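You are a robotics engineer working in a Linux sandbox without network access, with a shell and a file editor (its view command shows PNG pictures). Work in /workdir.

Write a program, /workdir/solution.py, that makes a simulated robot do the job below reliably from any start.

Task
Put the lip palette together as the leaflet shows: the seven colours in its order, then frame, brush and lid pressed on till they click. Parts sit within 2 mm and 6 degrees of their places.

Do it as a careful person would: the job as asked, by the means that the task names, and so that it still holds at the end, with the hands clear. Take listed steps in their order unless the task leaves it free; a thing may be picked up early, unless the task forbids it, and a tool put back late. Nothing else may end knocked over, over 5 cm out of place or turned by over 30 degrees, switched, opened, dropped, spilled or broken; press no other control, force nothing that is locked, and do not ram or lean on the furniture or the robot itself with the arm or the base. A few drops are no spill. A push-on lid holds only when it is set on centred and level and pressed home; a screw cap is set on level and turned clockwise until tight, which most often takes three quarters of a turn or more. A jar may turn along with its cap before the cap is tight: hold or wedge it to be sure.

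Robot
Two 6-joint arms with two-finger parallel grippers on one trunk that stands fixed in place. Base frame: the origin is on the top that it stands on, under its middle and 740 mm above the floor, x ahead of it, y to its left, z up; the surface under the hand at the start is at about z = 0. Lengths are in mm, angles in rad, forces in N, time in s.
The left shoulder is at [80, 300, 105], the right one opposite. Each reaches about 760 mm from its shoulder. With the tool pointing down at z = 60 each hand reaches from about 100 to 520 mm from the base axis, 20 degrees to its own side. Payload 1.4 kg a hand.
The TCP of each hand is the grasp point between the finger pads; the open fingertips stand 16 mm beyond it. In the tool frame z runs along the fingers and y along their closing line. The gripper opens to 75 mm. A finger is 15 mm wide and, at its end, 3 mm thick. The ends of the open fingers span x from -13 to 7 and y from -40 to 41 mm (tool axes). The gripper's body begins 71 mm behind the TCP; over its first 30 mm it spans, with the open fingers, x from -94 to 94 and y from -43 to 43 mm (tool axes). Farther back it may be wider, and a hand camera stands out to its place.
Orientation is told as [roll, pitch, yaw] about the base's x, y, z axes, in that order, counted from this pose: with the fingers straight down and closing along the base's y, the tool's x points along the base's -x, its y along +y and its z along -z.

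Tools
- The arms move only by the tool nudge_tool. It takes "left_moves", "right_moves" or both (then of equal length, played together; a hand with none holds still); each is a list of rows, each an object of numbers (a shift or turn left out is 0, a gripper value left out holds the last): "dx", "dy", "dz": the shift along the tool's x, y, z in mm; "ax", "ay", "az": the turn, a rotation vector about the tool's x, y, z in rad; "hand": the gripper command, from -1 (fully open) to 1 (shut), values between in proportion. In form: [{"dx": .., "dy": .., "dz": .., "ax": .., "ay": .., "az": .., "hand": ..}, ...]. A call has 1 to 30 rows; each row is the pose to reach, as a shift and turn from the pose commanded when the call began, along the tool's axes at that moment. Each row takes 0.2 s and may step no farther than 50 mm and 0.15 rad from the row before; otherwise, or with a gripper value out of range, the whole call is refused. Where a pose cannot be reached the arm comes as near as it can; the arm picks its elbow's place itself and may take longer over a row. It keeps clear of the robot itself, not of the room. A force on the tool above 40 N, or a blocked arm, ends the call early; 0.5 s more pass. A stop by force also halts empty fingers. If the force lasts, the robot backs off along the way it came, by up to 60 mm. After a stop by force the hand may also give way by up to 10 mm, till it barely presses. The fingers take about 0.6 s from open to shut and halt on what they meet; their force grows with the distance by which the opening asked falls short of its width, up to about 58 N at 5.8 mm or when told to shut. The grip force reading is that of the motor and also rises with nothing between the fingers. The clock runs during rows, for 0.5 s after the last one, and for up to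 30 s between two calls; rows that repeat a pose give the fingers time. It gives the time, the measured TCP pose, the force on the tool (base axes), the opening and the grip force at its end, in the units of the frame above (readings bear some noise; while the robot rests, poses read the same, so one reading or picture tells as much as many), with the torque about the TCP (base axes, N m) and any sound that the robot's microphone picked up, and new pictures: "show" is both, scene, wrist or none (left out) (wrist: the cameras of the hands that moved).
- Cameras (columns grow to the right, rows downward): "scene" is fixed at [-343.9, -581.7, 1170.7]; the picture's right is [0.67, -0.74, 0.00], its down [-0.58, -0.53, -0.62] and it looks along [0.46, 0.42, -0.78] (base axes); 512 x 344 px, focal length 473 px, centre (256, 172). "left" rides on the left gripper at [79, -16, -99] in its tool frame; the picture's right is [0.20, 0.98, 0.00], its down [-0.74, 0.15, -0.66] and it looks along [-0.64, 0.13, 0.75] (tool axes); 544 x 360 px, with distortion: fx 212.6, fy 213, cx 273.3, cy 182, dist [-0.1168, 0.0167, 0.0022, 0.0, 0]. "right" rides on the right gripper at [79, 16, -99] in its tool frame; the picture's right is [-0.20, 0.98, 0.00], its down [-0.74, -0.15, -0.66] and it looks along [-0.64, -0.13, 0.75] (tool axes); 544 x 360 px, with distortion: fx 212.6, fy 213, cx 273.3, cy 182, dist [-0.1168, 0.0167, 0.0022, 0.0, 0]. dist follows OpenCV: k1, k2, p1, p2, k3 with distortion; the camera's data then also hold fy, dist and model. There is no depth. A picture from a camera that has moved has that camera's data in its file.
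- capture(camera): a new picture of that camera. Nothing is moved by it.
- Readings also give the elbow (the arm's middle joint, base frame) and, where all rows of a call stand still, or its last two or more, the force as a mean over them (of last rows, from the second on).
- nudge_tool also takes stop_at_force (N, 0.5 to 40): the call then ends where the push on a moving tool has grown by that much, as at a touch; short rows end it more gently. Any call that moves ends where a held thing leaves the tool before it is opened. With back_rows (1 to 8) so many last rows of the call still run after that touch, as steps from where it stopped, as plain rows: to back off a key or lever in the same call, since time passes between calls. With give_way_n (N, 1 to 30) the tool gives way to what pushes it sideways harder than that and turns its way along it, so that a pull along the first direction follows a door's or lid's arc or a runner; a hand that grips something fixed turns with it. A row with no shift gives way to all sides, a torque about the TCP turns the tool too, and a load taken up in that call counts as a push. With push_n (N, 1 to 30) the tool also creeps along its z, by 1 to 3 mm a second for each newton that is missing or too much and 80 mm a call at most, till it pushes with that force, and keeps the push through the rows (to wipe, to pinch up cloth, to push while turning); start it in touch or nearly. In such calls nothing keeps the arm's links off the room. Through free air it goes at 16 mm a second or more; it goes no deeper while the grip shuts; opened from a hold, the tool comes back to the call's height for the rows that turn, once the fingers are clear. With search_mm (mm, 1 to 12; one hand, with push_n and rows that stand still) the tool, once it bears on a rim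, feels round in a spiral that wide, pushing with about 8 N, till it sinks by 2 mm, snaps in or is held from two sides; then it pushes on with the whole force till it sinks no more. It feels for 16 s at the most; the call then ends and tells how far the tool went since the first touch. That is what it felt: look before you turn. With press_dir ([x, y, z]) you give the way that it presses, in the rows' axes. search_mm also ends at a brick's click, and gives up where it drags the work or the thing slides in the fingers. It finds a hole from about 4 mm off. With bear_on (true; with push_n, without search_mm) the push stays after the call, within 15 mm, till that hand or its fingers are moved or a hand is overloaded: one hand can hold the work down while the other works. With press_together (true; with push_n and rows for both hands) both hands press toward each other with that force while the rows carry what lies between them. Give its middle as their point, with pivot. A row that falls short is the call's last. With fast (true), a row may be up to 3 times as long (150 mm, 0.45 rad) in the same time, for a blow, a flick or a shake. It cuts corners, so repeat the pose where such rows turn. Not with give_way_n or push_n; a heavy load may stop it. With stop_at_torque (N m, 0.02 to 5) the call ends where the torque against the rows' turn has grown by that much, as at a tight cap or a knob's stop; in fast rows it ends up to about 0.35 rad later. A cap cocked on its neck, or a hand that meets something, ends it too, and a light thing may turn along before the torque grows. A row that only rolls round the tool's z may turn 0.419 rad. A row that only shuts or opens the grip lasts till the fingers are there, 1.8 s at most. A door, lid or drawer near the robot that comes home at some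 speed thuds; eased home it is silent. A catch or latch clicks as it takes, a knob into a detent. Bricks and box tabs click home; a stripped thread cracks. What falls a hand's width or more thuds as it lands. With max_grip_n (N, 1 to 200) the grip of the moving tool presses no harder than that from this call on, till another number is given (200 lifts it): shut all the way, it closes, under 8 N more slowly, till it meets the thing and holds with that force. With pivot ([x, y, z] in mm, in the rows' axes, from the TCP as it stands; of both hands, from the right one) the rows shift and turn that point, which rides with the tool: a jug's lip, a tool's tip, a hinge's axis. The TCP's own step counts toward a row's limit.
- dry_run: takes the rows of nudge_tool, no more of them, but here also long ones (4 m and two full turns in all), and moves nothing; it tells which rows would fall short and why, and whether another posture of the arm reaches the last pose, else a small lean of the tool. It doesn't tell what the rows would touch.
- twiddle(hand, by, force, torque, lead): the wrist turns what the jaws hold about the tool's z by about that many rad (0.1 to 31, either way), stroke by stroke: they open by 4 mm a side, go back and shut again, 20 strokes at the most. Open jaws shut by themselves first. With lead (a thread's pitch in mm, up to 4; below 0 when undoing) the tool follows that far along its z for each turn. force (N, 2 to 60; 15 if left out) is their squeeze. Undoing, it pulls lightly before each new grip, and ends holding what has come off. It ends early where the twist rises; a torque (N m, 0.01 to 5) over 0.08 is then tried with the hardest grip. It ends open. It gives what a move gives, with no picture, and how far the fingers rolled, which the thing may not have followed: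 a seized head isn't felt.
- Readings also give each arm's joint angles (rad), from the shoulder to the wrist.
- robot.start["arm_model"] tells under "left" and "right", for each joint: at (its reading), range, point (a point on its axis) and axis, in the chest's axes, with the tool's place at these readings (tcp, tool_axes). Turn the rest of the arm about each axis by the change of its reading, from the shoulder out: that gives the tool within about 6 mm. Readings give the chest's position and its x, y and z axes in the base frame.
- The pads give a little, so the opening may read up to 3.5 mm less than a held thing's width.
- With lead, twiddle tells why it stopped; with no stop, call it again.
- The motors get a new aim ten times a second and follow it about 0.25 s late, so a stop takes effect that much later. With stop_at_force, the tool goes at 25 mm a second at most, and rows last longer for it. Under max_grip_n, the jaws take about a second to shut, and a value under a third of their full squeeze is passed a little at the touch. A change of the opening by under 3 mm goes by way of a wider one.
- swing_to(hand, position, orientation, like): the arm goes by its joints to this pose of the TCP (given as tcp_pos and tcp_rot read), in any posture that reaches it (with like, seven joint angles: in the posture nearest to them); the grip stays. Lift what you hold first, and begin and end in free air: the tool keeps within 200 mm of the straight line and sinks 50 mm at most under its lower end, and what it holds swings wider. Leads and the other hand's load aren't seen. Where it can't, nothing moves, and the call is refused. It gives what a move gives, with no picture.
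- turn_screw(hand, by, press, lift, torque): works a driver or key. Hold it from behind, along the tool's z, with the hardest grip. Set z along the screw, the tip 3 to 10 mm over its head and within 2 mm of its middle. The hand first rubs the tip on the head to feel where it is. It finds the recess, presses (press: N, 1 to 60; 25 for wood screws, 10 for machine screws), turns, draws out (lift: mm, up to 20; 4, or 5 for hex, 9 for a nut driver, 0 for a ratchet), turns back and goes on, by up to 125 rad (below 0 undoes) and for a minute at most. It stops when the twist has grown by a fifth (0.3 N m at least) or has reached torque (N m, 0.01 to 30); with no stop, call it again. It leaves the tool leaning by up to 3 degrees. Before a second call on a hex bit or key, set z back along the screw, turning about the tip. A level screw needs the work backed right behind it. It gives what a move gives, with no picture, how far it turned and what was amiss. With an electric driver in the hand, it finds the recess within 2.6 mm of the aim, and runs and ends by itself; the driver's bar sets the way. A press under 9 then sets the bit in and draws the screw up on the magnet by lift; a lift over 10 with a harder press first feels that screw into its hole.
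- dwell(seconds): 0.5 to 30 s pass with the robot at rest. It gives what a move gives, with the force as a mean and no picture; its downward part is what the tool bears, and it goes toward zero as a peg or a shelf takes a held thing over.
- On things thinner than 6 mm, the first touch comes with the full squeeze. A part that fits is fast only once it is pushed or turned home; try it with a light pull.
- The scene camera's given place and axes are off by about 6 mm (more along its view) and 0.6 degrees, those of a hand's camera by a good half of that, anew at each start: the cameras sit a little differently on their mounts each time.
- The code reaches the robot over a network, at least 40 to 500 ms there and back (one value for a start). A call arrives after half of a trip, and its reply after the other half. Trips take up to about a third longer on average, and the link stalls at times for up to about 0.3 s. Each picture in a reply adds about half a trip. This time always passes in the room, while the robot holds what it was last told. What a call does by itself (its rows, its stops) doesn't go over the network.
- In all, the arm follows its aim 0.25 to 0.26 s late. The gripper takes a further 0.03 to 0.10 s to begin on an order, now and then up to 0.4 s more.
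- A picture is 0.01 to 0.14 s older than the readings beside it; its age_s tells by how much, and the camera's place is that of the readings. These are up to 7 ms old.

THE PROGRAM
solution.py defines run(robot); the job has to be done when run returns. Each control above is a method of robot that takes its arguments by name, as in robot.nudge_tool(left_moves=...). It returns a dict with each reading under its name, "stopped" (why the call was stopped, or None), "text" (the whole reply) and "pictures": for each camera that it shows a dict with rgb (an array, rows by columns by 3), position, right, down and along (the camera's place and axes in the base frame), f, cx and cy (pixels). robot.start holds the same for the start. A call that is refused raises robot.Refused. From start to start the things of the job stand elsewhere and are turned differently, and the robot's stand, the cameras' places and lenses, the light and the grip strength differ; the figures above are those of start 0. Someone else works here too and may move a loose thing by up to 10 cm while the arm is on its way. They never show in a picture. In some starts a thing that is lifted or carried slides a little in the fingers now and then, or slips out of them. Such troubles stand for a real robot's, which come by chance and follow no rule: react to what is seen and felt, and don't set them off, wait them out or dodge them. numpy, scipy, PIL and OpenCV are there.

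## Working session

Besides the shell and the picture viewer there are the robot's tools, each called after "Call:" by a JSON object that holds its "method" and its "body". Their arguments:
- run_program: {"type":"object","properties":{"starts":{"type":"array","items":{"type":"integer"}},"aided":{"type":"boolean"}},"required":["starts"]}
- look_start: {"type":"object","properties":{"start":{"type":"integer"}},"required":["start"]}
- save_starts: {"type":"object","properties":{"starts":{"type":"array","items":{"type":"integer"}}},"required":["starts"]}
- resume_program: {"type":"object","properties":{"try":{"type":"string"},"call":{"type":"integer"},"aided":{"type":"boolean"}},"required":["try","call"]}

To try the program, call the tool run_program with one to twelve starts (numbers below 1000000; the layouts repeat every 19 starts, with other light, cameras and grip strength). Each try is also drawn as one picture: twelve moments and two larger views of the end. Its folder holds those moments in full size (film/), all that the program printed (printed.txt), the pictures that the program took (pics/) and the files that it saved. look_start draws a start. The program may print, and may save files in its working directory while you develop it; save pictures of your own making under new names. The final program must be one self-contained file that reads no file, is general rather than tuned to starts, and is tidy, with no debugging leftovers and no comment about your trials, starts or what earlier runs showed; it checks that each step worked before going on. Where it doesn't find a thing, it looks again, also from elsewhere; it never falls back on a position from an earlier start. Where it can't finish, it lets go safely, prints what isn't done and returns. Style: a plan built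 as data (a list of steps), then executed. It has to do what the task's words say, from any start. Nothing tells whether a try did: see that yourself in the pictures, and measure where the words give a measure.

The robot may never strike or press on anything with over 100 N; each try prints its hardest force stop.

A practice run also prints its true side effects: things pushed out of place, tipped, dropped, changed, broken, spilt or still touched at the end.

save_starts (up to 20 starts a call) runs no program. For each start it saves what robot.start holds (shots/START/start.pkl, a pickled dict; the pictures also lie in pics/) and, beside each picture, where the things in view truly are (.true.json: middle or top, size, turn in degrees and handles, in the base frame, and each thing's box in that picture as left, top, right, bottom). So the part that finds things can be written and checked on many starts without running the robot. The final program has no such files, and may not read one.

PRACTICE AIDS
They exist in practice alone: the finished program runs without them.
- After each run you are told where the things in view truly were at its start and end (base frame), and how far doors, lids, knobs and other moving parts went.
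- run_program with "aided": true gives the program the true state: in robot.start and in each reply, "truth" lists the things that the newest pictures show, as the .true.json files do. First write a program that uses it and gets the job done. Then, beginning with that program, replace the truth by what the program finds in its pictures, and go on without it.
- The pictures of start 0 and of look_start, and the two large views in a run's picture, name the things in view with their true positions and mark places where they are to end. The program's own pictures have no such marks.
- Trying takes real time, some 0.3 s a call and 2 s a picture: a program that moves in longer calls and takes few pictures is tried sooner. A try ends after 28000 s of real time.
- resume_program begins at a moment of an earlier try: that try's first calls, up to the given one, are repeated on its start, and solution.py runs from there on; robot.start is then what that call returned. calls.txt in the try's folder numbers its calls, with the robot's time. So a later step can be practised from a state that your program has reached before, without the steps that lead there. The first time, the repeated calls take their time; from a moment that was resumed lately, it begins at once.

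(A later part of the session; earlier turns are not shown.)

```bash
cd /workdir && cat src/00_head.py src/10_shapes.py src/20_view.py
```

```text
"""Puts the lip palette together: seven colour pans, then frame, brush and lid.

The arms' readings are off by millimetres and degrees, so everything is measured with the hand
cameras: edge models of the parts are fitted to the pictures, and one Kalman filter keeps the
parts' poses together with the errors of both arms. Lengths are in mm, angles in rad.
"""
from collections import namedtuple
from contextlib import suppress
from itertools import product

import cv2
import numpy as np
from scipy.optimize import linear_sum_assignment
from scipy.spatial.transform import Rotation


# ---------------------------------------------------------------- geometry

TOOL_DOWN = np.diag([-1.0, 1.0, -1.0])


def turn(vector):
    return cv2.Rodrigues(np.asarray(vector, float))[0]


def turn_vector(matrix):
    return Rotation.from_matrix(matrix).as_rotvec()


def pose(rotation=None, position=(0, 0, 0)):
    result = np.eye(4)
    if rotation is not None:
        result[:3, :3] = rotation
    result[:3, 3] = position
    return result


def flat(x=0.0, y=0.0, z=0.0, yaw=0.0):
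    return pose(turn([0, 0, yaw]), (x, y, z))


def tool_pose(x, y, z, yaw=0.0, pitch=0.0):
    return flat(x, y, z, yaw) @ pose(turn([0, pitch, 0]) @ TOOL_DOWN)


def inverse(frame):
    return pose(frame[:3, :3].T, -frame[:3, :3].T @ frame[:3, 3])


def apply(frame, points):
    return np.asarray(points, float) @ frame[:3, :3].T + frame[:3, 3]


def shifted(frame, step):
    """The frame after a small shift and turn (six numbers) along its own axes."""
    return frame @ pose(turn(step[3:]), step[:3])


def step_between(first, second):
    relative = inverse(first) @ second
    return np.r_[relative[:3, 3], turn_vector(relative[:3, :3])]


def adjoint(frame):
    """Carries small steps from the frame's own axes into those of its parent."""
    rotation, (x, y, z) = frame[:3, :3], frame[:3, 3]
    result = np.zeros((6, 6))
    result[:3, :3] = result[3:, 3:] = rotation
    result[:3, 3:] = np.array([[0, -z, y], [z, 0, -x], [-y, x, 0]]) @ rotation
    return result


def yaw_of(frame):
    return np.arctan2(frame[1, 0], frame[0, 0])


def tilt_of(frame):
    return np.arccos(np.clip(frame[2, 2], -1, 1))


def wrap(angle, period=2 * np.pi):
    return (angle + period / 2) % period - period / 2


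def unit(vectors):
    return vectors / np.maximum(np.linalg.norm(vectors, axis=-1, keepdims=True), 1e-9)


def box_distance(points, low, high):
    """Distance of points from a box; below zero inside it."""
    beyond = np.maximum(np.asarray(low) - points, points - np.asarray(high))
    return np.linalg.norm(np.maximum(beyond, 0), axis=-1) + np.minimum(beyond.max(-1), 0)
# ---------------------------------------------------------------- edge models

# What changes across an edge, going outward, in the channels (light, red, blue) of a View.
ANY, LIGHTER, DARKER, LESS_RED = (0, 0, 0), (1, 0, 0), (-1, 0, 0), (0, -1, 0)
ALWAYS = (0, 0, 0)
WELL_PITCH, WELL_Y = 27.0, 6.0
TRAY_FLOOR = 5.0


class Shape:
    """A thing as points on its edges, with boxes for its bulk. Its z is 0 at its foot."""

    def __init__(self, half, height, contrast=0.12, span=1.5, noise=(0.25, 0.004), scale_doubt=0.003):
        self.half, self.height = np.array(half, float), height
        self.contrast, self.span, self.noise, self.scale_doubt = contrast, span, noise, scale_doubt
        self.solids, self.rows, self.outline_only = [], [], False
        self.bulk = [(np.r_[-self.half, 0], np.r_[self.half, height])]

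    def line(self, start, end, outward, count, change, facing=ALWAYS, also=ALWAYS, radius=0):
        """Adds an edge. It is seen where the eye is on the plus side of facing and of also."""
        start, end = np.array(start, float), np.array(end, float)
        for share in (np.arange(count) + 0.7) / (count + 0.4):
            self.rows.append(np.r_[start + share * (end - start), unit(end - start), outward,
                                   change, facing, also, radius])

    def rectangle(self, xs, ys, z, counts, change, side=0):
        """Adds a level rectangle; side 1 keeps the sides toward the eye, -1 those away from it."""
        for sign, x, y in zip((-1, 1), xs, ys):
            along_x, along_y = np.array([0, sign, 0]), np.array([sign, 0, 0])
            self.line((xs[0], y, z), (xs[1], y, z), along_x, counts[0], change, side * along_x)
            self.line((x, ys[0], z), (x, ys[1], z), along_y, counts[1], change, side * along_y)

    def outline(self, half, low, high, counts, change, corners=0):
        """Adds the outline of an upright block."""
        xs, ys = (-half[0], half[0]), (-half[1], half[1])
        self.rectangle(xs, ys, low, counts, change, 1)
        self.rectangle(xs, ys, high, counts, change, -1)
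        for x, y, side in product((-1, 1), (-1, 1), (-1, 1)) if corners else ():
            corner = (x * half[0], y * half[1])
            self.line((*corner, low), (*corner, high), (x, y, 0), corners, change,
                      (side * x, 0, 0), (0, -side * y, 0))

    def block(self, half, low, high):
        self.solids.append((np.r_[-half[0], -half[1], low], np.r_[half[0], half[1], high]))

    def finish(self):
        rows = np.array(self.rows)
        self.points, self.along, self.outward, self.change, self.facing, self.also = (
            rows[:, i:i + 3] for i in range(0, 18, 3))
        self.radius = rows[:, 18]
        return self


def well_x(index):
    return (index - 3) * WELL_PITCH


def case_shape():
    shape = Shape((102, 29), 9)
    shape.outline((102, 29), 2, 4.1, (20, 6), LIGHTER)
    shape.rectangle((-97.8, 97.8), (-25, 25), 9, (20, 6), DARKER)
    shape.rectangle((-92, 92), (-22, -14), 9, (24, 3), LESS_RED)
    for x in map(well_x, range(7)):
        shape.rectangle((x - 12.7, x + 12.7), (-10.85, 22.35), 9.5, (3, 4), LIGHTER, 1)
        shape.rectangle((x - 12.7, x + 12.7), (-10.85, 22.35), 8.5, (3, 4), LIGHTER, -1)
    shape.block((97.5, 24.8), 0, 8)
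    return shape.finish()


def pan_shape():
    shape = Shape((11, 15), 14, noise=(0.25, 0.03), scale_doubt=0.05)
    shape.outline((10.7, 14.75), 1.7, 9.5, (7, 9), ANY, 3)
    shape.rectangle((-8.6, 8.6), (-12.6, 12.6), 14, (7, 9), ANY, -1)
    shape.block((10.5, 14.55), 2.5, 9)
    shape.block((8.4, 12.4), 9, 13.4)
    shape.outline_only = True
    return shape.finish()


def frame_shape():
    shape = Shape((102, 29), 20, noise=(0.3, 0.008))
    shape.outline((102, 29), 0, 9.2, (20, 6), ANY)
    shape.rectangle((-102, 102), (-29, 29), 9.2, (10, 3), ANY, 1)
    shape.rectangle((-98.7, 98.7), (-26.5, 26.5), 13.2, (12, 4), ANY)
    for x in map(well_x, range(7)):
        shape.rectangle((x - 10.3, x + 10.3), (-8.8, 20.9), 13.2, (3, 4), ANY, 1)
        shape.rectangle((x - 10.4, x + 10.4), (-8, 21.5), 9.2, (3, 4), ANY, -1)
    shape.block((98.6, 26.4), 0.1, 8.7)
    return shape.finish()


def lid_shape():
    shape = Shape((102, 29), 17, contrast=0.03, span=4, noise=(0.5, 0.01))
    shape.outline((102.1, 29.15), 0.4, 16.5, (24, 8), LESS_RED, 2)
    return shape.finish()


def brush_shape():
    shape = Shape((75, 4), 4, noise=(0.3, 0.004), scale_doubt=0.01)
    for side in (-1, 1):
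        shape.line((-42, 0, 0), (42, 0, 0), (0, side, 0), 14, LIGHTER, radius=side * 3.7)
        for end in (-1, 1):
            shape.line((end * 52, 0, 0), (end * 72, 0, 0), (0, side, 0), 5, ANY, radius=side * 2.6)
        for x, change in ((50.5, LIGHTER), (74.7, ANY)):
            shape.line((side * x, -0.5, 0), (side * x, 0.5, 0), (side, 0, 0), 3, change)
    shape.bulk = [((-75, -4, -4), (75, 4, 4))]
    return shape.finish()


def tray_shape():
    shape = Shape((120, 120), 9, contrast=0.1, span=3, noise=(0.8, 0.004))
    shape.outline((120.6, 120.6), 4, 8, (16, 16), LESS_RED)
    shape.bulk = [((-120, -120, 0), (120, 120, 1))]
    for low, high in ((-121, -116), (116, 121)):
        shape.bulk += [((low, -121, 0), (high, 121, 8)), ((-121, low, 0), (121, high, 8))]
    return shape.finish()


def leaflet_shape():
    shape = Shape((210, 0), 265, contrast=0.1, span=3, noise=(1.0, 0.01), scale_doubt=0.01)
    shape.line((-205, 0, 2), (205, 0, 2), (0, -1, 0), 40, LESS_RED)
    shape.bulk = [((-218, 0.55 * z - 8, 0), (218, 200, z + 15)) for z in range(0, 270, 15)]
    return shape.finish()


# Corners of the finger on the camera's side and of the other: tool x, out from the pad, tool z.
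FINGER_CORNERS = np.array([
    [[6.2, 2.8, 15.4], [6.2, 7.6, -12.1], [6.1, 25.3, -54.1], [6.1, 25.3, -60.0],
     [1.4, -0.4, 21.4], [-56.8, 2.4, -44.1]],
    [[6.8, 2.0, 14.9], [6.9, 6.7, -12.5], [6.5, 22.5, -49.2], [4.6, 24.5, -65.8],
     [1.8, -1.2, 19.8], [-50.6, 2.0, -35.0]]])


def finger_corners(camera_side, width):
    return [np.c_[corners[:, 0], side * (corners[:, 1] + width / 2), corners[:, 2]]
            for corners, side in zip(FINGER_CORNERS, (camera_side, -camera_side))]


def finger_shape(camera_side, width):
    shape = Shape((0, 0), 0, noise=(0.15, 0.002))
    for corners, side in zip(finger_corners(camera_side, width), (camera_side, -camera_side)):
        tip, knee, shoulder, top, inner_tip, root = corners
        for start, end, count in ((tip, knee, 7), (knee, shoulder, 12), (shoulder, top, 2)):
            shape.line(start, end, (0, side, 0), count, LIGHTER)
        start, end = (inner_tip + share * (root - inner_tip) for share in (0.1, 0.8))
        shape.line(start, end, (0, -side, 0), 12, LIGHTER)
    return shape.finish()


COLOURS = ("beige", "gold", "orange", "pink", "red", "purple", "brown")
TRAYS = ("first tray", "second tray")
SHAPES = {"case": case_shape(), "frame": frame_shape(), "lid": lid_shape(), "brush": brush_shape(),
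          "leaflet": leaflet_shape(), **dict.fromkeys(TRAYS, tray_shape()), **dict.fromkeys(COLOURS, pan_shape())}
# ---------------------------------------------------------------- pictures

Edges = namedtuple("Edges", "slopes offsets strengths")
Fit = namedtuple("Fit", "pose step covariance quality count merit")


def sample(image, pixels):
    grid = pixels.reshape(-1, pixels.shape[-2], 2).astype(np.float32)
    values = cv2.remap(image, grid, None, cv2.INTER_LINEAR, borderMode=cv2.BORDER_REPLICATE)
    return values.reshape(pixels.shape[:-1] + image.shape[2:])


def behind(points, eye, low, high, start=0):
    """Which points the box hides from the eye; with a start below 0, also those in front of it."""
    rays = eye - points + 1e-9
    first, second = (low - points) / rays, (high - points) / rays
    leaves = np.minimum(np.maximum(first, second).min(-1), 1)
    return leaves > np.maximum(np.minimum(first, second).max(-1), start) + 1e-3


class View:
    """One picture of a hand camera, with the arm's readings at that moment."""

    def __init__(self, picture, arm, joints, width):
        self.arm, self.joints, self.width = arm, joints, width
        self.focal = np.array([picture["f"], picture.get("fy", picture["f"])])
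        self.centre = np.array([picture["cx"], picture["cy"]])
        self.distortion = np.array(picture.get("dist", np.zeros(5)))
        rgb = np.asarray(picture["rgb"], np.float32)
        self.size = np.array(rgb.shape[1::-1])
        self.rgb = rgb
        rgb = rgb * (115 / max(np.percentile(rgb.mean(2), 65), 20))
        logs = np.log(cv2.GaussianBlur(rgb, (0, 0), 0.6) + 12)
        self.channels = np.dstack([np.sqrt(rgb.mean(2)) / 4, 3 * (logs[..., 0] - logs[..., 1]),
                                   1.5 * (logs[..., 2] - logs[..., 1])]).astype(np.float32)
        self.hidden = np.zeros(rgb.shape[:2], np.float32)

    def project(self, points):
        depth = np.maximum(points[..., 2], 1e-3)
        x, y = np.clip(points[..., 0] / depth, -9, 9), np.clip(points[..., 1] / depth, -9, 9)
        k1, k2, p1, p2, k3 = self.distortion
        square = x * x + y * y
        gain = 1 + square * (k1 + square * (k2 + square * k3))
        return self.centre + self.focal * np.stack(
            [x * gain + 2 * p1 * x * y + p2 * (square + 2 * x * x),
             y * gain + p1 * (square + 2 * y * y) + 2 * p2 * x * y], -1)

    def shows(self, pixels):
        inside = ((pixels > 3) & (pixels < self.size - 4)).all(-1)
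        return inside & (sample(self.hidden, np.clip(pixels, 0, 4000)) < 0.1)

    def hide_gripper(self, tool):
        """Masks fingers and body, given the tool's pose in the camera's axes."""
        self.hidden[:] = 0
        side, half = self.arm.camera_side, self.width / 2
        solids = [np.r_[corners[[0, 1, 2, 3, 5]], corners[[0]] - (7, np.sign(corners[0, 1]) * 2.5, -0.5)]
                  for corners in finger_corners(side, self.width)]
        solids = [np.r_[solid, solid[[3, 4]] - (0, 0, 25)] for solid in solids]
        solids.append(np.array(list(product((-60, 8), (-half - 26, half + 26), (-72, -95)))))
        solids.append(np.array(list(product((-60, 8), (-side * (half + 24), side * (45 - half)),
                                            (-64, -95)))))
        for corners in solids:
            for part in (corners[[0, 1, 4, 5]], corners[[1, 2, 3, 4, 6, 7]]) if corners[0, 2] > 0 else (corners,):
                ends = apply(tool, part)
                outline = np.concatenate([np.linspace(a, b, 6) for a, b in product(ends, ends)])
                hull = cv2.convexHull(self.project(outline).round().astype(np.int32))
                cv2.fillConvexPoly(self.hidden, hull, 1.0)
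        self.hidden[int(self.size[1] * 0.84):, 90:-90] = 1
        self.hidden = cv2.dilate(self.hidden, np.ones((5, 5)))

    def edge_points(self, shape, frame, blockers=()):
        """The shape's edge points in its own axes, their pixels, and which of them can be seen."""
        eye = inverse(frame)[:3, 3]
        rays = eye - shape.points
        points = shape.points + shape.radius[:, None] * unit(np.cross(rays, shape.along))
        pixels = self.project(apply(frame, points))
        seen = ((rays * shape.facing).sum(1) >= 0) & ((rays * shape.also).sum(1) >= 0)
        seen &= self.shows(pixels)
        for low, high in shape.solids:
            seen &= ~behind(points, eye, low, high, -1 if shape.outline_only else 0)
        for place, low, high in blockers:
            back = inverse(place)
            seen &= ~behind(apply(back @ frame, points), back[:3, 3], low, high)
        return points, pixels, seen

    def edges(self, shape, frame, reach, blockers):
        """Seeks edges across each of the shape's edge points, up to reach pixels away."""
        points, pixels, seen = self.edge_points(shape, frame, blockers)
        if seen.sum() < 8:
            return None
        points, pixels, change = points[seen], pixels[seen], shape.change[seen]
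        rates = np.stack([(self.project(apply(frame, points + 0.05 * axis)) - pixels) / 0.05
                          for axis in np.eye(3)], -1)
        along = unit(np.einsum("nij,nj->ni", rates, shape.along[seen]))
        across = along[:, ::-1] * (-1, 1)
        outward = np.where(shape.radius[seen, None] != 0, points - shape.points[seen], shape.outward[seen])
        across *= np.sign(np.einsum("ni,nij,nj->n", across, rates, outward))[:, None]
        slopes = np.einsum("ni,nij->nj", across, rates)
        steps = np.arange(-reach - 1, reach + 1.01, 0.5)
        line = pixels[:, None] + across[:, None] * steps[:, None]
        spread = np.arange(-shape.span, shape.span + 0.1)
        profile = sum(sample(self.channels, line + along[:, None] * k) for k in spread) / len(spread)
        rise = profile[:, 2:] - profile[:, :-2]
        response = np.where(change.any(1)[:, None], (rise * change[:, None]).sum(2),
                            np.linalg.norm(rise, axis=2))
        before, here, after = response[:, :-2], response[:, 1:-1], response[:, 2:]
        offsets = steps[2:-2] + 0.25 * (before - after) / np.minimum(before + after - 2 * here, -1e-6)
        peaks = np.where((here >= before) & (here > after) & self.shows(line[:, 2:-2]), here, 0).clip(0)
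        best = np.argsort(-peaks, 1)[:, :int(2 + reach / 3)]
        peaks, offsets = (np.take_along_axis(values, best, 1) for values in (peaks, offsets))
        strengths = peaks ** 2 / (peaks ** 2 + shape.contrast ** 2 + (0.25 * peaks[:, :1]) ** 2)
        return Edges(np.c_[slopes, np.cross(points, slopes)], np.where(peaks > 0, offsets, 0), strengths)

    def locate(self, shape, guess, covariance, blockers=(), starts=40):
        """Fits the shape near a guess of its pose in the camera's axes. Gives a Fit or None."""
        first = self.edges(shape, guess, 2, blockers)
        if first is None:
            return None
        prior = np.linalg.inv(covariance)
        spread = np.sqrt(np.einsum("ni,ij,nj->n", first.slopes, covariance, first.slopes))
        spread = np.percentile(spread, 80)
        found = self.edges(shape, guess, int(np.clip(2.5 * spread + 2, 3, 26)), blockers)
        random = np.random.default_rng(0).standard_normal((starts * 12, 6))
        steps = np.r_[np.zeros((1, 6)), 1.2 * random @ np.linalg.cholesky(covariance).T]
        blur = np.clip(spread / 3, 1, 3)
        steps = steps[np.argsort(-settle(found, steps, prior, 0, blur)[1])[:starts]]
        for width in np.geomspace(blur, 0.7, 6):
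            steps, merits = settle(found, steps, prior, 0, width, True)
        chosen = []
        for step in steps[np.argsort(-merits)]:
            if len(chosen) < 3 and all(np.std(found.slopes @ (step - other)) > 1 for other in chosen):
                chosen.append(step)
        fits = [self.polish(shape, guess, step, prior, blockers) for step in chosen]
        return max(filter(None, fits), key=lambda fit: fit.merit, default=None)

    def polish(self, shape, guess, step, prior, blockers):
        frame = shifted(guess, step)
        for reach, widths in ((5, (1.6, 1.2, 1.0)), (3, (0.9, 0.7, 0.6)), (2, (0.6, 0.5))):
            found = self.edges(shape, frame, reach, blockers)
            if found is None:
                return None
            mean, steps = step_between(frame, guess), np.zeros((1, 6))
            for width in widths:
                steps, _ = settle(found, steps, prior, mean, width, True)
            frame = shifted(frame, steps[0])
        misses = found.offsets - (found.slopes @ steps[0])[:, None]
        likely = found.strengths * np.exp(-misses ** 2 / (2 * 0.7 ** 2))
        weights = likely / (likely.sum(1, keepdims=True) + 0.15)
        information = found.slopes.T @ (found.slopes * weights.sum(1)[:, None])
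        covariance = np.linalg.inv(information + np.diag([1e-4] * 3 + [1.0] * 3))
        rest = covariance @ found.slopes.T @ (weights * misses).sum(1)
        depth = np.r_[inverse(frame)[:3, 3] * shape.scale_doubt, 0, 0, 0]
        covariance = covariance + np.diag(np.repeat(shape.noise, 3) ** 2) + np.outer(depth, depth)
        away = step_between(guess, frame)
        hits = likely.max(1)
        return Fit(frame, rest, covariance, hits.mean(), len(hits),
                   (hits - 0.3).sum() - 0.25 * min(away @ prior @ away, 40))


def settle(edges, steps, prior, mean, width, improve=False):
    """Rates pose steps by the edges near them; if asked, first draws each toward those edges."""
    misses = edges.offsets - (steps @ edges.slopes.T)[..., None]
    likely = edges.strengths * np.exp(-misses ** 2 / (2 * width ** 2))
    away = steps - mean
    merits = likely.max(2).sum(1) - 0.25 * np.einsum("hi,ij,hj->h", away, prior, away)
    if improve:
        weights = likely / (likely.sum(2, keepdims=True) + 0.15) / max(width, 1) ** 2
        normal = (edges.slopes.T * weights.sum(2)[:, None]) @ edges.slopes + prior
        pull = (weights * misses).sum(2) @ edges.slopes - away @ prior
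        steps = steps + np.linalg.solve(normal, pull[..., None])[..., 0]
    return steps, merits
```

```bash
cd /workdir && cat src/30_arm.py src/40_world.py src/50_plan.py
```

```text
# ---------------------------------------------------------------- arms

JOINTS = [0, 1, 3, 4, 5, 6]


def read_pose(reading, name):
    rotation = Rotation.from_euler("xyz", reading[name + "_tcp_rot"]).as_matrix() @ TOOL_DOWN
    return pose(rotation, reading[name + "_tcp_pos"])


class Chain:
    """The kinematics of one arm as its motors tell them."""

    def __init__(self, start, name):
        model = start["arm_model"][name]
        chest = pose(np.array(start["chest axes"]).T, start["chest position"])
        self.name, self.side = name, 1 if name == "left" else -1
        self.axes = unit(np.array(model["axis"])[JOINTS] @ chest[:3, :3].T)
        self.points = apply(chest, np.array(model["point"])[JOINTS])
        self.at, self.limits = np.array(model["at"])[JOINTS], np.array(model["range"])[JOINTS]
        axes = Rotation.from_matrix(np.array(model["tool_axes"]).T).as_matrix()
        self.tool = chest @ pose(axes, model["tcp"])
        picture = start["pictures"][name]
        axes = Rotation.from_matrix(np.array([picture[k] for k in ("right", "down", "along")]).T)
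        self.mount = inverse(read_pose(start, name)) @ pose(axes.as_matrix(), picture["position"])
        self.camera_side = int(np.sign(self.mount[1, 3]))
        wrist = self.points[5] + self.axes[5] * (self.axes[5] @ (self.points[4] - self.points[5]))
        self.wrist = apply(inverse(self.tool), wrist)
        links = np.diff(np.r_[self.points[1:4], [wrist]], axis=0)
        radial = np.cross(self.axes[1], (0, 0, 1))
        self.links = links[:, 2] + 1j * (links @ radial)
        self.links *= np.exp(-1j * np.cumsum(self.at[1:4]))
        self.shoulder = self.points[1, 2] + 1j * ((self.points[1] - self.points[0]) @ radial)
        self.zero = np.zeros(6)
        self.zero = self.at - self.solve(self.tool)
        self.limits[2, 0] = self.zero[2] - np.angle(self.links[1] / self.links[0]) + 0.1

    def forward(self, joints):
        """The tool's pose, and the base-frame step that a turn of each joint gives it."""
        frame, twists = np.eye(4), []
        for axis, point, angle in zip(self.axes, self.points, joints - self.at):
            now = frame[:3, :3] @ axis
            twists.append(np.r_[np.cross(apply(frame, point), now), now])
            rotation = turn(axis * angle)
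            frame = frame @ pose(rotation, point - rotation @ point)
        return frame @ self.tool, np.array(twists).T

    def solve(self, frames):
        """Joint angles (elbow up) for one tool pose or many; NaN where the arm is too short."""
        x_axis, z_axis = frames[..., :3, 0], frames[..., :3, 2]
        wrist = frames[..., :3, :3] @ self.wrist + frames[..., :3, 3]
        away = wrist[..., :2] - self.points[0, :2]
        bearing = np.arctan2(away[..., 1], away[..., 0])
        normal = np.stack([-np.sin(bearing), np.cos(bearing), 0 * bearing], -1)
        swivel = unit(np.cross(z_axis, normal))
        pitch = np.pi + np.arctan2(-swivel[..., 2], (swivel[..., :2] * unit(away)).sum(-1))
        span = (wrist[..., 2] + 1j * np.linalg.norm(away, axis=-1) - self.shoulder
                - self.links[2] * np.exp(1j * pitch))
        upper, fore = np.abs(self.links[:2])
        cosine = (np.abs(span) ** 2 - upper ** 2 - fore ** 2) / (2 * upper * fore)
        bend = np.arccos(np.where(np.abs(cosine) < 1, cosine, np.nan))
        shoulder = np.angle(span) - np.angle(upper + fore * np.exp(1j * bend)) - np.angle(self.links[0])
        elbow = bend - np.angle(self.links[1] / self.links[0])
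        roll = np.arctan2((np.cross(swivel, -x_axis) * z_axis).sum(-1), -(swivel * x_axis).sum(-1))
        tilt = np.arccos(np.clip(-self.side * (z_axis * normal).sum(-1), -1, 1))
        return self.zero + np.stack([-self.side * bearing, shoulder, elbow, pitch - shoulder - elbow,
                                     tilt, -self.side * roll], -1)

    def slack(self, joints):
        """How far the joints are from the nearest end of their ranges; -1 where out of reach."""
        room = np.minimum(joints - self.limits[:, 0], self.limits[:, 1] - joints)
        return np.nan_to_num(room.min(-1), nan=-1.0)

    def read(self, reading):
        told = np.array(reading[self.name + "_joint angles"])[JOINTS]
        solved = self.solve(read_pose(reading, self.name))
        return (told + solved) / 2 if np.abs(told - solved).max() < 0.01 else told


class Arm(Chain):
    """One arm with the joint angles that it was told to take and what it last read."""

    def __init__(self, start, name):
        super().__init__(start, name)
        self.aim, self.opening, self.astray, self.parked = self.read(start), 75.0, True, False
        self.note(start)

    def note(self, reading):
        self.joints, self.width = self.read(reading), reading[self.name + "_width"]
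        self.force = np.array(reading[self.name + "_wrist_force"])

    def rows(self, path):
        told = self.forward(self.aim)[0]
        return [dict(zip(("dx", "dy", "dz", "ax", "ay", "az"),
                         step_between(told, self.forward(joints)[0]).tolist()),
                     hand=1 - self.opening / 37.5) for joints in path]
# ---------------------------------------------------------------- what is known of the world

# An arm's errors: base shift and tilt, joint offsets, joint gains, passing joint play, camera mount.
BASE, OFFSETS, GAINS, PLAY, MOUNT = (slice(i, i + 6) for i in range(0, 30, 6))
PLAY_SPREAD = np.array([0.004, 0.004, 0.004, 0.005, 0.005, 0.006])
ARM_SPREAD = np.r_[[15] * 3, [0.02] * 3, [0.045] * 6, [0.025] * 6, PLAY_SPREAD, 2, 2, 4.5, [0.004] * 3]


class Thing:
    """A part and its pose: on the table, in a hand (parent: the arm) or in the case."""

    def __init__(self, name, index):
        self.name, self.shape, self.slots = name, SHAPES[name], slice(index, index + 6)
        self.pose = self.parent = None


class World:
    """Kalman filter over the errors of both arms and the poses of all things."""

    def __init__(self, arms):
        self.slots = {arm: slice(30 * i, 30 * i + 30) for i, arm in enumerate(arms)}
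        self.errors = {arm: np.zeros(30) for arm in arms}
        self.joints = {arm: arm.at for arm in arms}
        self.things = {name: Thing(name, 30 * len(arms) + 6 * i) for i, name in enumerate(SHAPES)}
        spread = np.r_[np.tile(ARM_SPREAD, len(arms)), np.zeros(6 * len(SHAPES))]
        self.covariance, self.size = np.diag(spread ** 2), len(spread)
        for arm in arms:
            tool, rates = self.tool(arm, arm.at)
            self.update((adjoint(inverse(tool)) @ rates)[:3], np.zeros(3), np.eye(3) * 5.0 ** 2)

    def known(self):
        return [thing for thing in self.things.values() if thing.pose is not None]

    def tool(self, arm, joints):
        """The tool's true pose, and the base-frame step that each of the filter's numbers gives it."""
        errors, away = self.errors[arm], joints - arm.at
        frame, twists = arm.forward(joints + errors[OFFSETS] + errors[GAINS] * away + errors[PLAY])
        foot = pose(None, arm.points[0])
        base = shifted(foot, errors[BASE]) @ inverse(foot)
        twists = adjoint(base) @ twists
        rates = np.zeros((6, self.size))
        rates[:, self.slots[arm]] = np.c_[adjoint(base @ foot), twists, twists * away, twists,
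                                          np.zeros((6, 6))]
        return base @ frame, rates

    def joints_for(self, arm, frames):
        """The joint readings at which the tool truly has that pose, or each of these poses."""
        errors, foot = self.errors[arm], pose(None, arm.points[0])
        joints = arm.solve(foot @ inverse(shifted(foot, errors[BASE])) @ frames)
        return arm.at + (joints - arm.at - errors[OFFSETS] - errors[PLAY]) / (1 + errors[GAINS])

    def camera(self, arm, joints):
        tool, rates = self.tool(arm, joints)
        camera = tool @ shifted(arm.mount, self.errors[arm][MOUNT])
        rates[:, self.slots[arm]][:, MOUNT] = adjoint(camera)
        return camera, rates

    def holder(self, parent):
        if parent is None:
            return np.eye(4), np.zeros((6, self.size))
        return self.place(parent) if isinstance(parent, Thing) else self.tool(parent, self.joints[parent])

    def place(self, thing):
        frame, rates = self.holder(thing.parent)
        rates[:, thing.slots] = adjoint(frame @ thing.pose)
        return frame @ thing.pose, rates

    def where(self, thing):
        return self.place(thing)[0]

    def update(self, rates, misses, noise):
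        spread = self.covariance @ rates.T
        gain = np.linalg.solve(rates @ spread + noise, spread.T).T
        change = gain @ misses
        self.covariance = self.covariance - gain @ spread.T
        self.covariance = (self.covariance + self.covariance.T) / 2
        for arm, slots in self.slots.items():
            self.errors[arm] = self.errors[arm] + change[slots]
        for thing in self.known():
            thing.pose = shifted(thing.pose, change[thing.slots])

    def moved(self, arm, joints):
        """Lets the joints' play fade with the way that the arm has gone."""
        kept = np.exp(-np.linalg.norm(joints - self.joints[arm]) / 0.8)
        slots = np.arange(self.size)[self.slots[arm]][PLAY]
        self.covariance[slots] *= kept
        self.covariance[:, slots] *= kept
        self.covariance[slots, slots] += (1 - kept ** 2) * PLAY_SPREAD ** 2
        self.errors[arm][PLAY] *= kept
        self.joints[arm] = joints

    def put(self, thing, frame, spread, parent=None, rates=None):
        """Sets a thing's base-frame pose anew; rates tell how that pose hangs on other numbers."""
        holder, holder_rates = self.holder(parent)
        rows = np.zeros((6, self.size)) if rates is None else adjoint(inverse(frame)) @ (rates - holder_rates)
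        cross = rows @ self.covariance
        self.covariance[thing.slots], self.covariance[:, thing.slots] = cross, cross.T
        self.covariance[thing.slots, thing.slots] = cross @ rows.T + np.diag(np.square(spread))
        thing.pose, thing.parent = inverse(holder) @ frame, parent

    def hand_over(self, thing, parent, spread):
        frame, rates = self.place(thing)
        self.put(thing, frame, spread, parent, rates)

    def gripped(self, thing, arm):
        """Takes in that the fingers have shut on the thing and so set it square between them."""
        self.hand_over(thing, arm, [0.2] * 3 + [0.003] * 3)
        self.loosen(thing, (0.3, 5, 0.3, 0.2, 0.015, 0.3), thing.pose)
        axis = max(np.r_[thing.pose[:3, :2].T, -thing.pose[:3, :2].T], key=lambda axis: axis[1])
        rates = adjoint(thing.pose) @ np.eye(self.size)[thing.slots]
        rates[:3] += np.cross(rates[3:].T, thing.pose[:3, 3]).T
        self.update(rates[[1, 3, 5]], np.array([-thing.pose[1, 3], -axis[2], axis[0]]),
                    np.diag([0.4, 0.02, 0.02]) ** 2)

    def loosen(self, thing, spread, axes=np.eye(4)):
        """Makes a pose less sure, along the thing's own axes or those in which it stands as axes."""
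        back = adjoint(pose(axes[:3, :3].T))
        self.covariance[thing.slots, thing.slots] += back @ np.diag(np.square(spread)) @ back.T

    def rest(self, thing, height, spread):
        """Takes in that the thing lies level, with its foot at about that height."""
        frame, rates = self.place(thing)
        rates = adjoint(inverse(pose(None, frame[:3, 3]))) @ rates
        self.update(rates[2:5], np.array([height - frame[2, 3], frame[1, 2], -frame[0, 2]]),
                    np.diag([spread, 0.002, 0.002]) ** 2)

    def expect(self, view, place):
        """A place as the view's camera would have it: pose, rates in its own axes, covariance."""
        (camera, camera_rates), (frame, rates) = self.camera(view.arm, view.joints), place
        rates = adjoint(inverse(frame)) @ (rates - camera_rates)
        return inverse(camera) @ frame, rates, rates @ self.covariance @ rates.T

    def take_in(self, view, place, fit):
        guess, rates, _ = self.expect(view, place)
        self.update(rates, step_between(guess, fit.pose) + fit.step, fit.covariance)

    def blockers(self, view, but):
        back = inverse(self.camera(view.arm, view.joints)[0])
        return [(back @ self.where(thing), low, high) for thing in self.known()
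                if thing is not but for low, high in thing.shape.solids]
# ---------------------------------------------------------------- grips and ways

Grip = namedtuple("Grip", "tool width cost")
Leg = namedtuple("Leg", "arm grip goal cost")
# How high over a part's foot the fingertips end, and how far off its middle they take it.
GRIP_PLACES = {"frame": (3.0, 22), "lid": (4.0, 22), "brush": (-3.0, 0), **dict.fromkeys(COLOURS, (5.3, 0))}
FINGER_END = np.array([[6.5, 0, 15.5], [-5, 0, 15.5]])
FINGER_ROOM = 15.0


def grips(thing):
    """Ways to hold a part: the tool's pose in the part's axes, leaning about the closing line."""
    tip, offset = GRIP_PLACES[thing.name]
    quarters = range(4) if thing.name in COLOURS else (0, 2)
    for quarter, lean in product(quarters, (0, -0.12, 0.12, -0.24, 0.24, -0.36, 0.36, -0.5, 0.5, 0.7)):
        tool = tool_pose(0, 0, 0, 0, lean)
        ends = apply(tool, FINGER_END)
        tool[:3, 3] = (-offset - ends[:, 0].mean(), 0, tip - ends[:, 2].min())
        yield Grip(flat(yaw=quarter * np.pi / 2) @ tool, 2 * thing.shape.half[1 - quarter % 2],
                   (lean / 0.3) ** 2)


def hand_points(opening):
    finger = np.array([[6.5, 0, 15.5], [-6, 0, 15.5], [6.5, 3, 15.5], [-6, 3, 15.5], [6.5, 5, 3],
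                       [-16, 0, 3], [-16, 3, 3], [6.5, 8, -12], [-31, 3, -12], [6.5, 25, -54], [-57, 3, -44]])
    finger = finger + (0, opening / 2, 0)
    body = product(np.linspace(-94, 94, 7), (-43, 0, 43), (-71, -110))
    wrist = product((-90, 0), (-45, 45), (-160, -230))
    return np.r_[finger, finger * (1, -1, 1), list(body), list(wrist)]


def foot_points(shape):
    xs, ys = (np.linspace(-half, half, int(half / 7) + 2) for half in shape.half)
    return np.array(list(product(xs, ys, [shape.bulk[0][0][2]])))


def clearances(world, frames, points, ignore=()):
    """For each of the frames, how far its points keep from the table, the robot and each thing."""
    spots = np.einsum("nij,pj->npi", frames[:, :3, :3], points) + frames[:, None, :3, 3]
    gaps = [spots[..., 2] + 5, np.linalg.norm(spots[..., :2], axis=-1) - 62]
    for arm in world.slots:
        gaps.append(np.maximum(np.linalg.norm(spots[..., :2] - arm.points[0, :2], axis=-1) - 58,
                               spots[..., 2] - 165))
    for thing in world.known():
        if thing not in ignore and thing.parent not in ignore:
            inside = apply(inverse(world.where(thing)), spots)
            gaps += [box_distance(inside, low, high) for low, high in thing.shape.bulk]
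    return np.array([gap.min(1) for gap in gaps]).T


def reach_cost(world, arm, tools):
    """What it costs the arm to come down to these tool poses; infinite where it cannot."""
    slack = np.minimum(*(arm.slack(world.joints_for(arm, flat(z=z) @ tools)) for z in (0, 16)))
    return np.where(slack > 0.04, 3 * np.clip(1 - slack / 0.25, 0, 1) ** 2, np.inf)


def crowd_cost(world, tools, width, ignore):
    gaps = clearances(world, tools, hand_points(min(width + FINGER_ROOM, 75)), ignore).min(1)
    return np.where(gaps > -2.5, 4 * np.clip(1 - gaps / 5, 0, None) ** 2, np.inf)


def legs(world, thing, starts, goals, into_case):
    """For each pair of a start and a goal pose, the best arm and grip to carry the part."""
    starts, goals = np.broadcast_arrays(starts, goals)
    best = [Leg(None, None, None, np.inf)] * len(starts)
    ignore = (thing, world.things["case"]) if into_case else (thing,)
    for arm, grip in product(world.slots, grips(thing)):
        if into_case and grip.width != 2 * thing.shape.half[1]:
            continue
        costs = (grip.cost * (2 if into_case else 1) + reach_cost(world, arm, starts @ grip.tool)
                 + reach_cost(world, arm, goals @ grip.tool))
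        hopeful = np.flatnonzero(costs < [leg.cost for leg in best])
        if len(hopeful):
            costs[hopeful] += sum(crowd_cost(world, ends[hopeful] @ grip.tool, grip.width, ignore)
                                  for ends in (starts, goals))
        for i in hopeful:
            best[i] = min(best[i], Leg(arm, grip, goals[i], costs[i]), key=lambda leg: leg.cost)
    return best


def free_spots(world, thing):
    """Poses on the bare table or a tray's floor with room for the part and the fingers round it."""
    trays = [inverse(world.where(tray)) for tray in world.known() if tray.name in TRAYS]
    spots = []
    for x, y in product(range(140, 441, 50), range(-300, 301, 50)):
        on_tray = any(np.abs(apply(back, (x, y, 0))[:2]).max() < 120 for back in trays)
        height = TRAY_FLOOR * on_tray - thing.shape.bulk[0][0][2]
        spots += [flat(x, y, height, yaw) for yaw in np.arange(6) * np.pi / 6]
    points = foot_points(thing.shape)
    points[:, :2] *= 1 + 16 / thing.shape.half
    spots = np.array(spots)
    return spots[clearances(world, spots, points, (thing,)).min(1) > 3.5]


def choose_leg(world, thing, seats):
    """The next leg of a part's way: straight to a seat, or to a free spot for a new grip there."""
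    start, seats = world.where(thing)[None], world.where(world.things["case"]) @ np.array(seats)
    direct = min(legs(world, thing, start, seats, True), key=lambda leg: leg.cost)
    spots = free_spots(world, thing) if direct.cost > 5 else ()
    if len(spots) == 0:
        return direct, True
    onward = np.min([[leg.cost for leg in legs(world, thing, spots, seat[None], True)] for seat in seats], 0)
    spots, onward = np.r_[spots, spots @ flat(yaw=np.pi)], np.tile(onward, 2)
    first = legs(world, thing, start, spots, False)
    totals = np.array([leg.cost for leg in first]) + onward + 5
    totals += np.linalg.norm(spots[:, :2, 3] - seats[0, :2, 3], axis=1) / 1000
    return (direct, True) if direct.cost <= totals.min() else (first[totals.argmin()], False)
```

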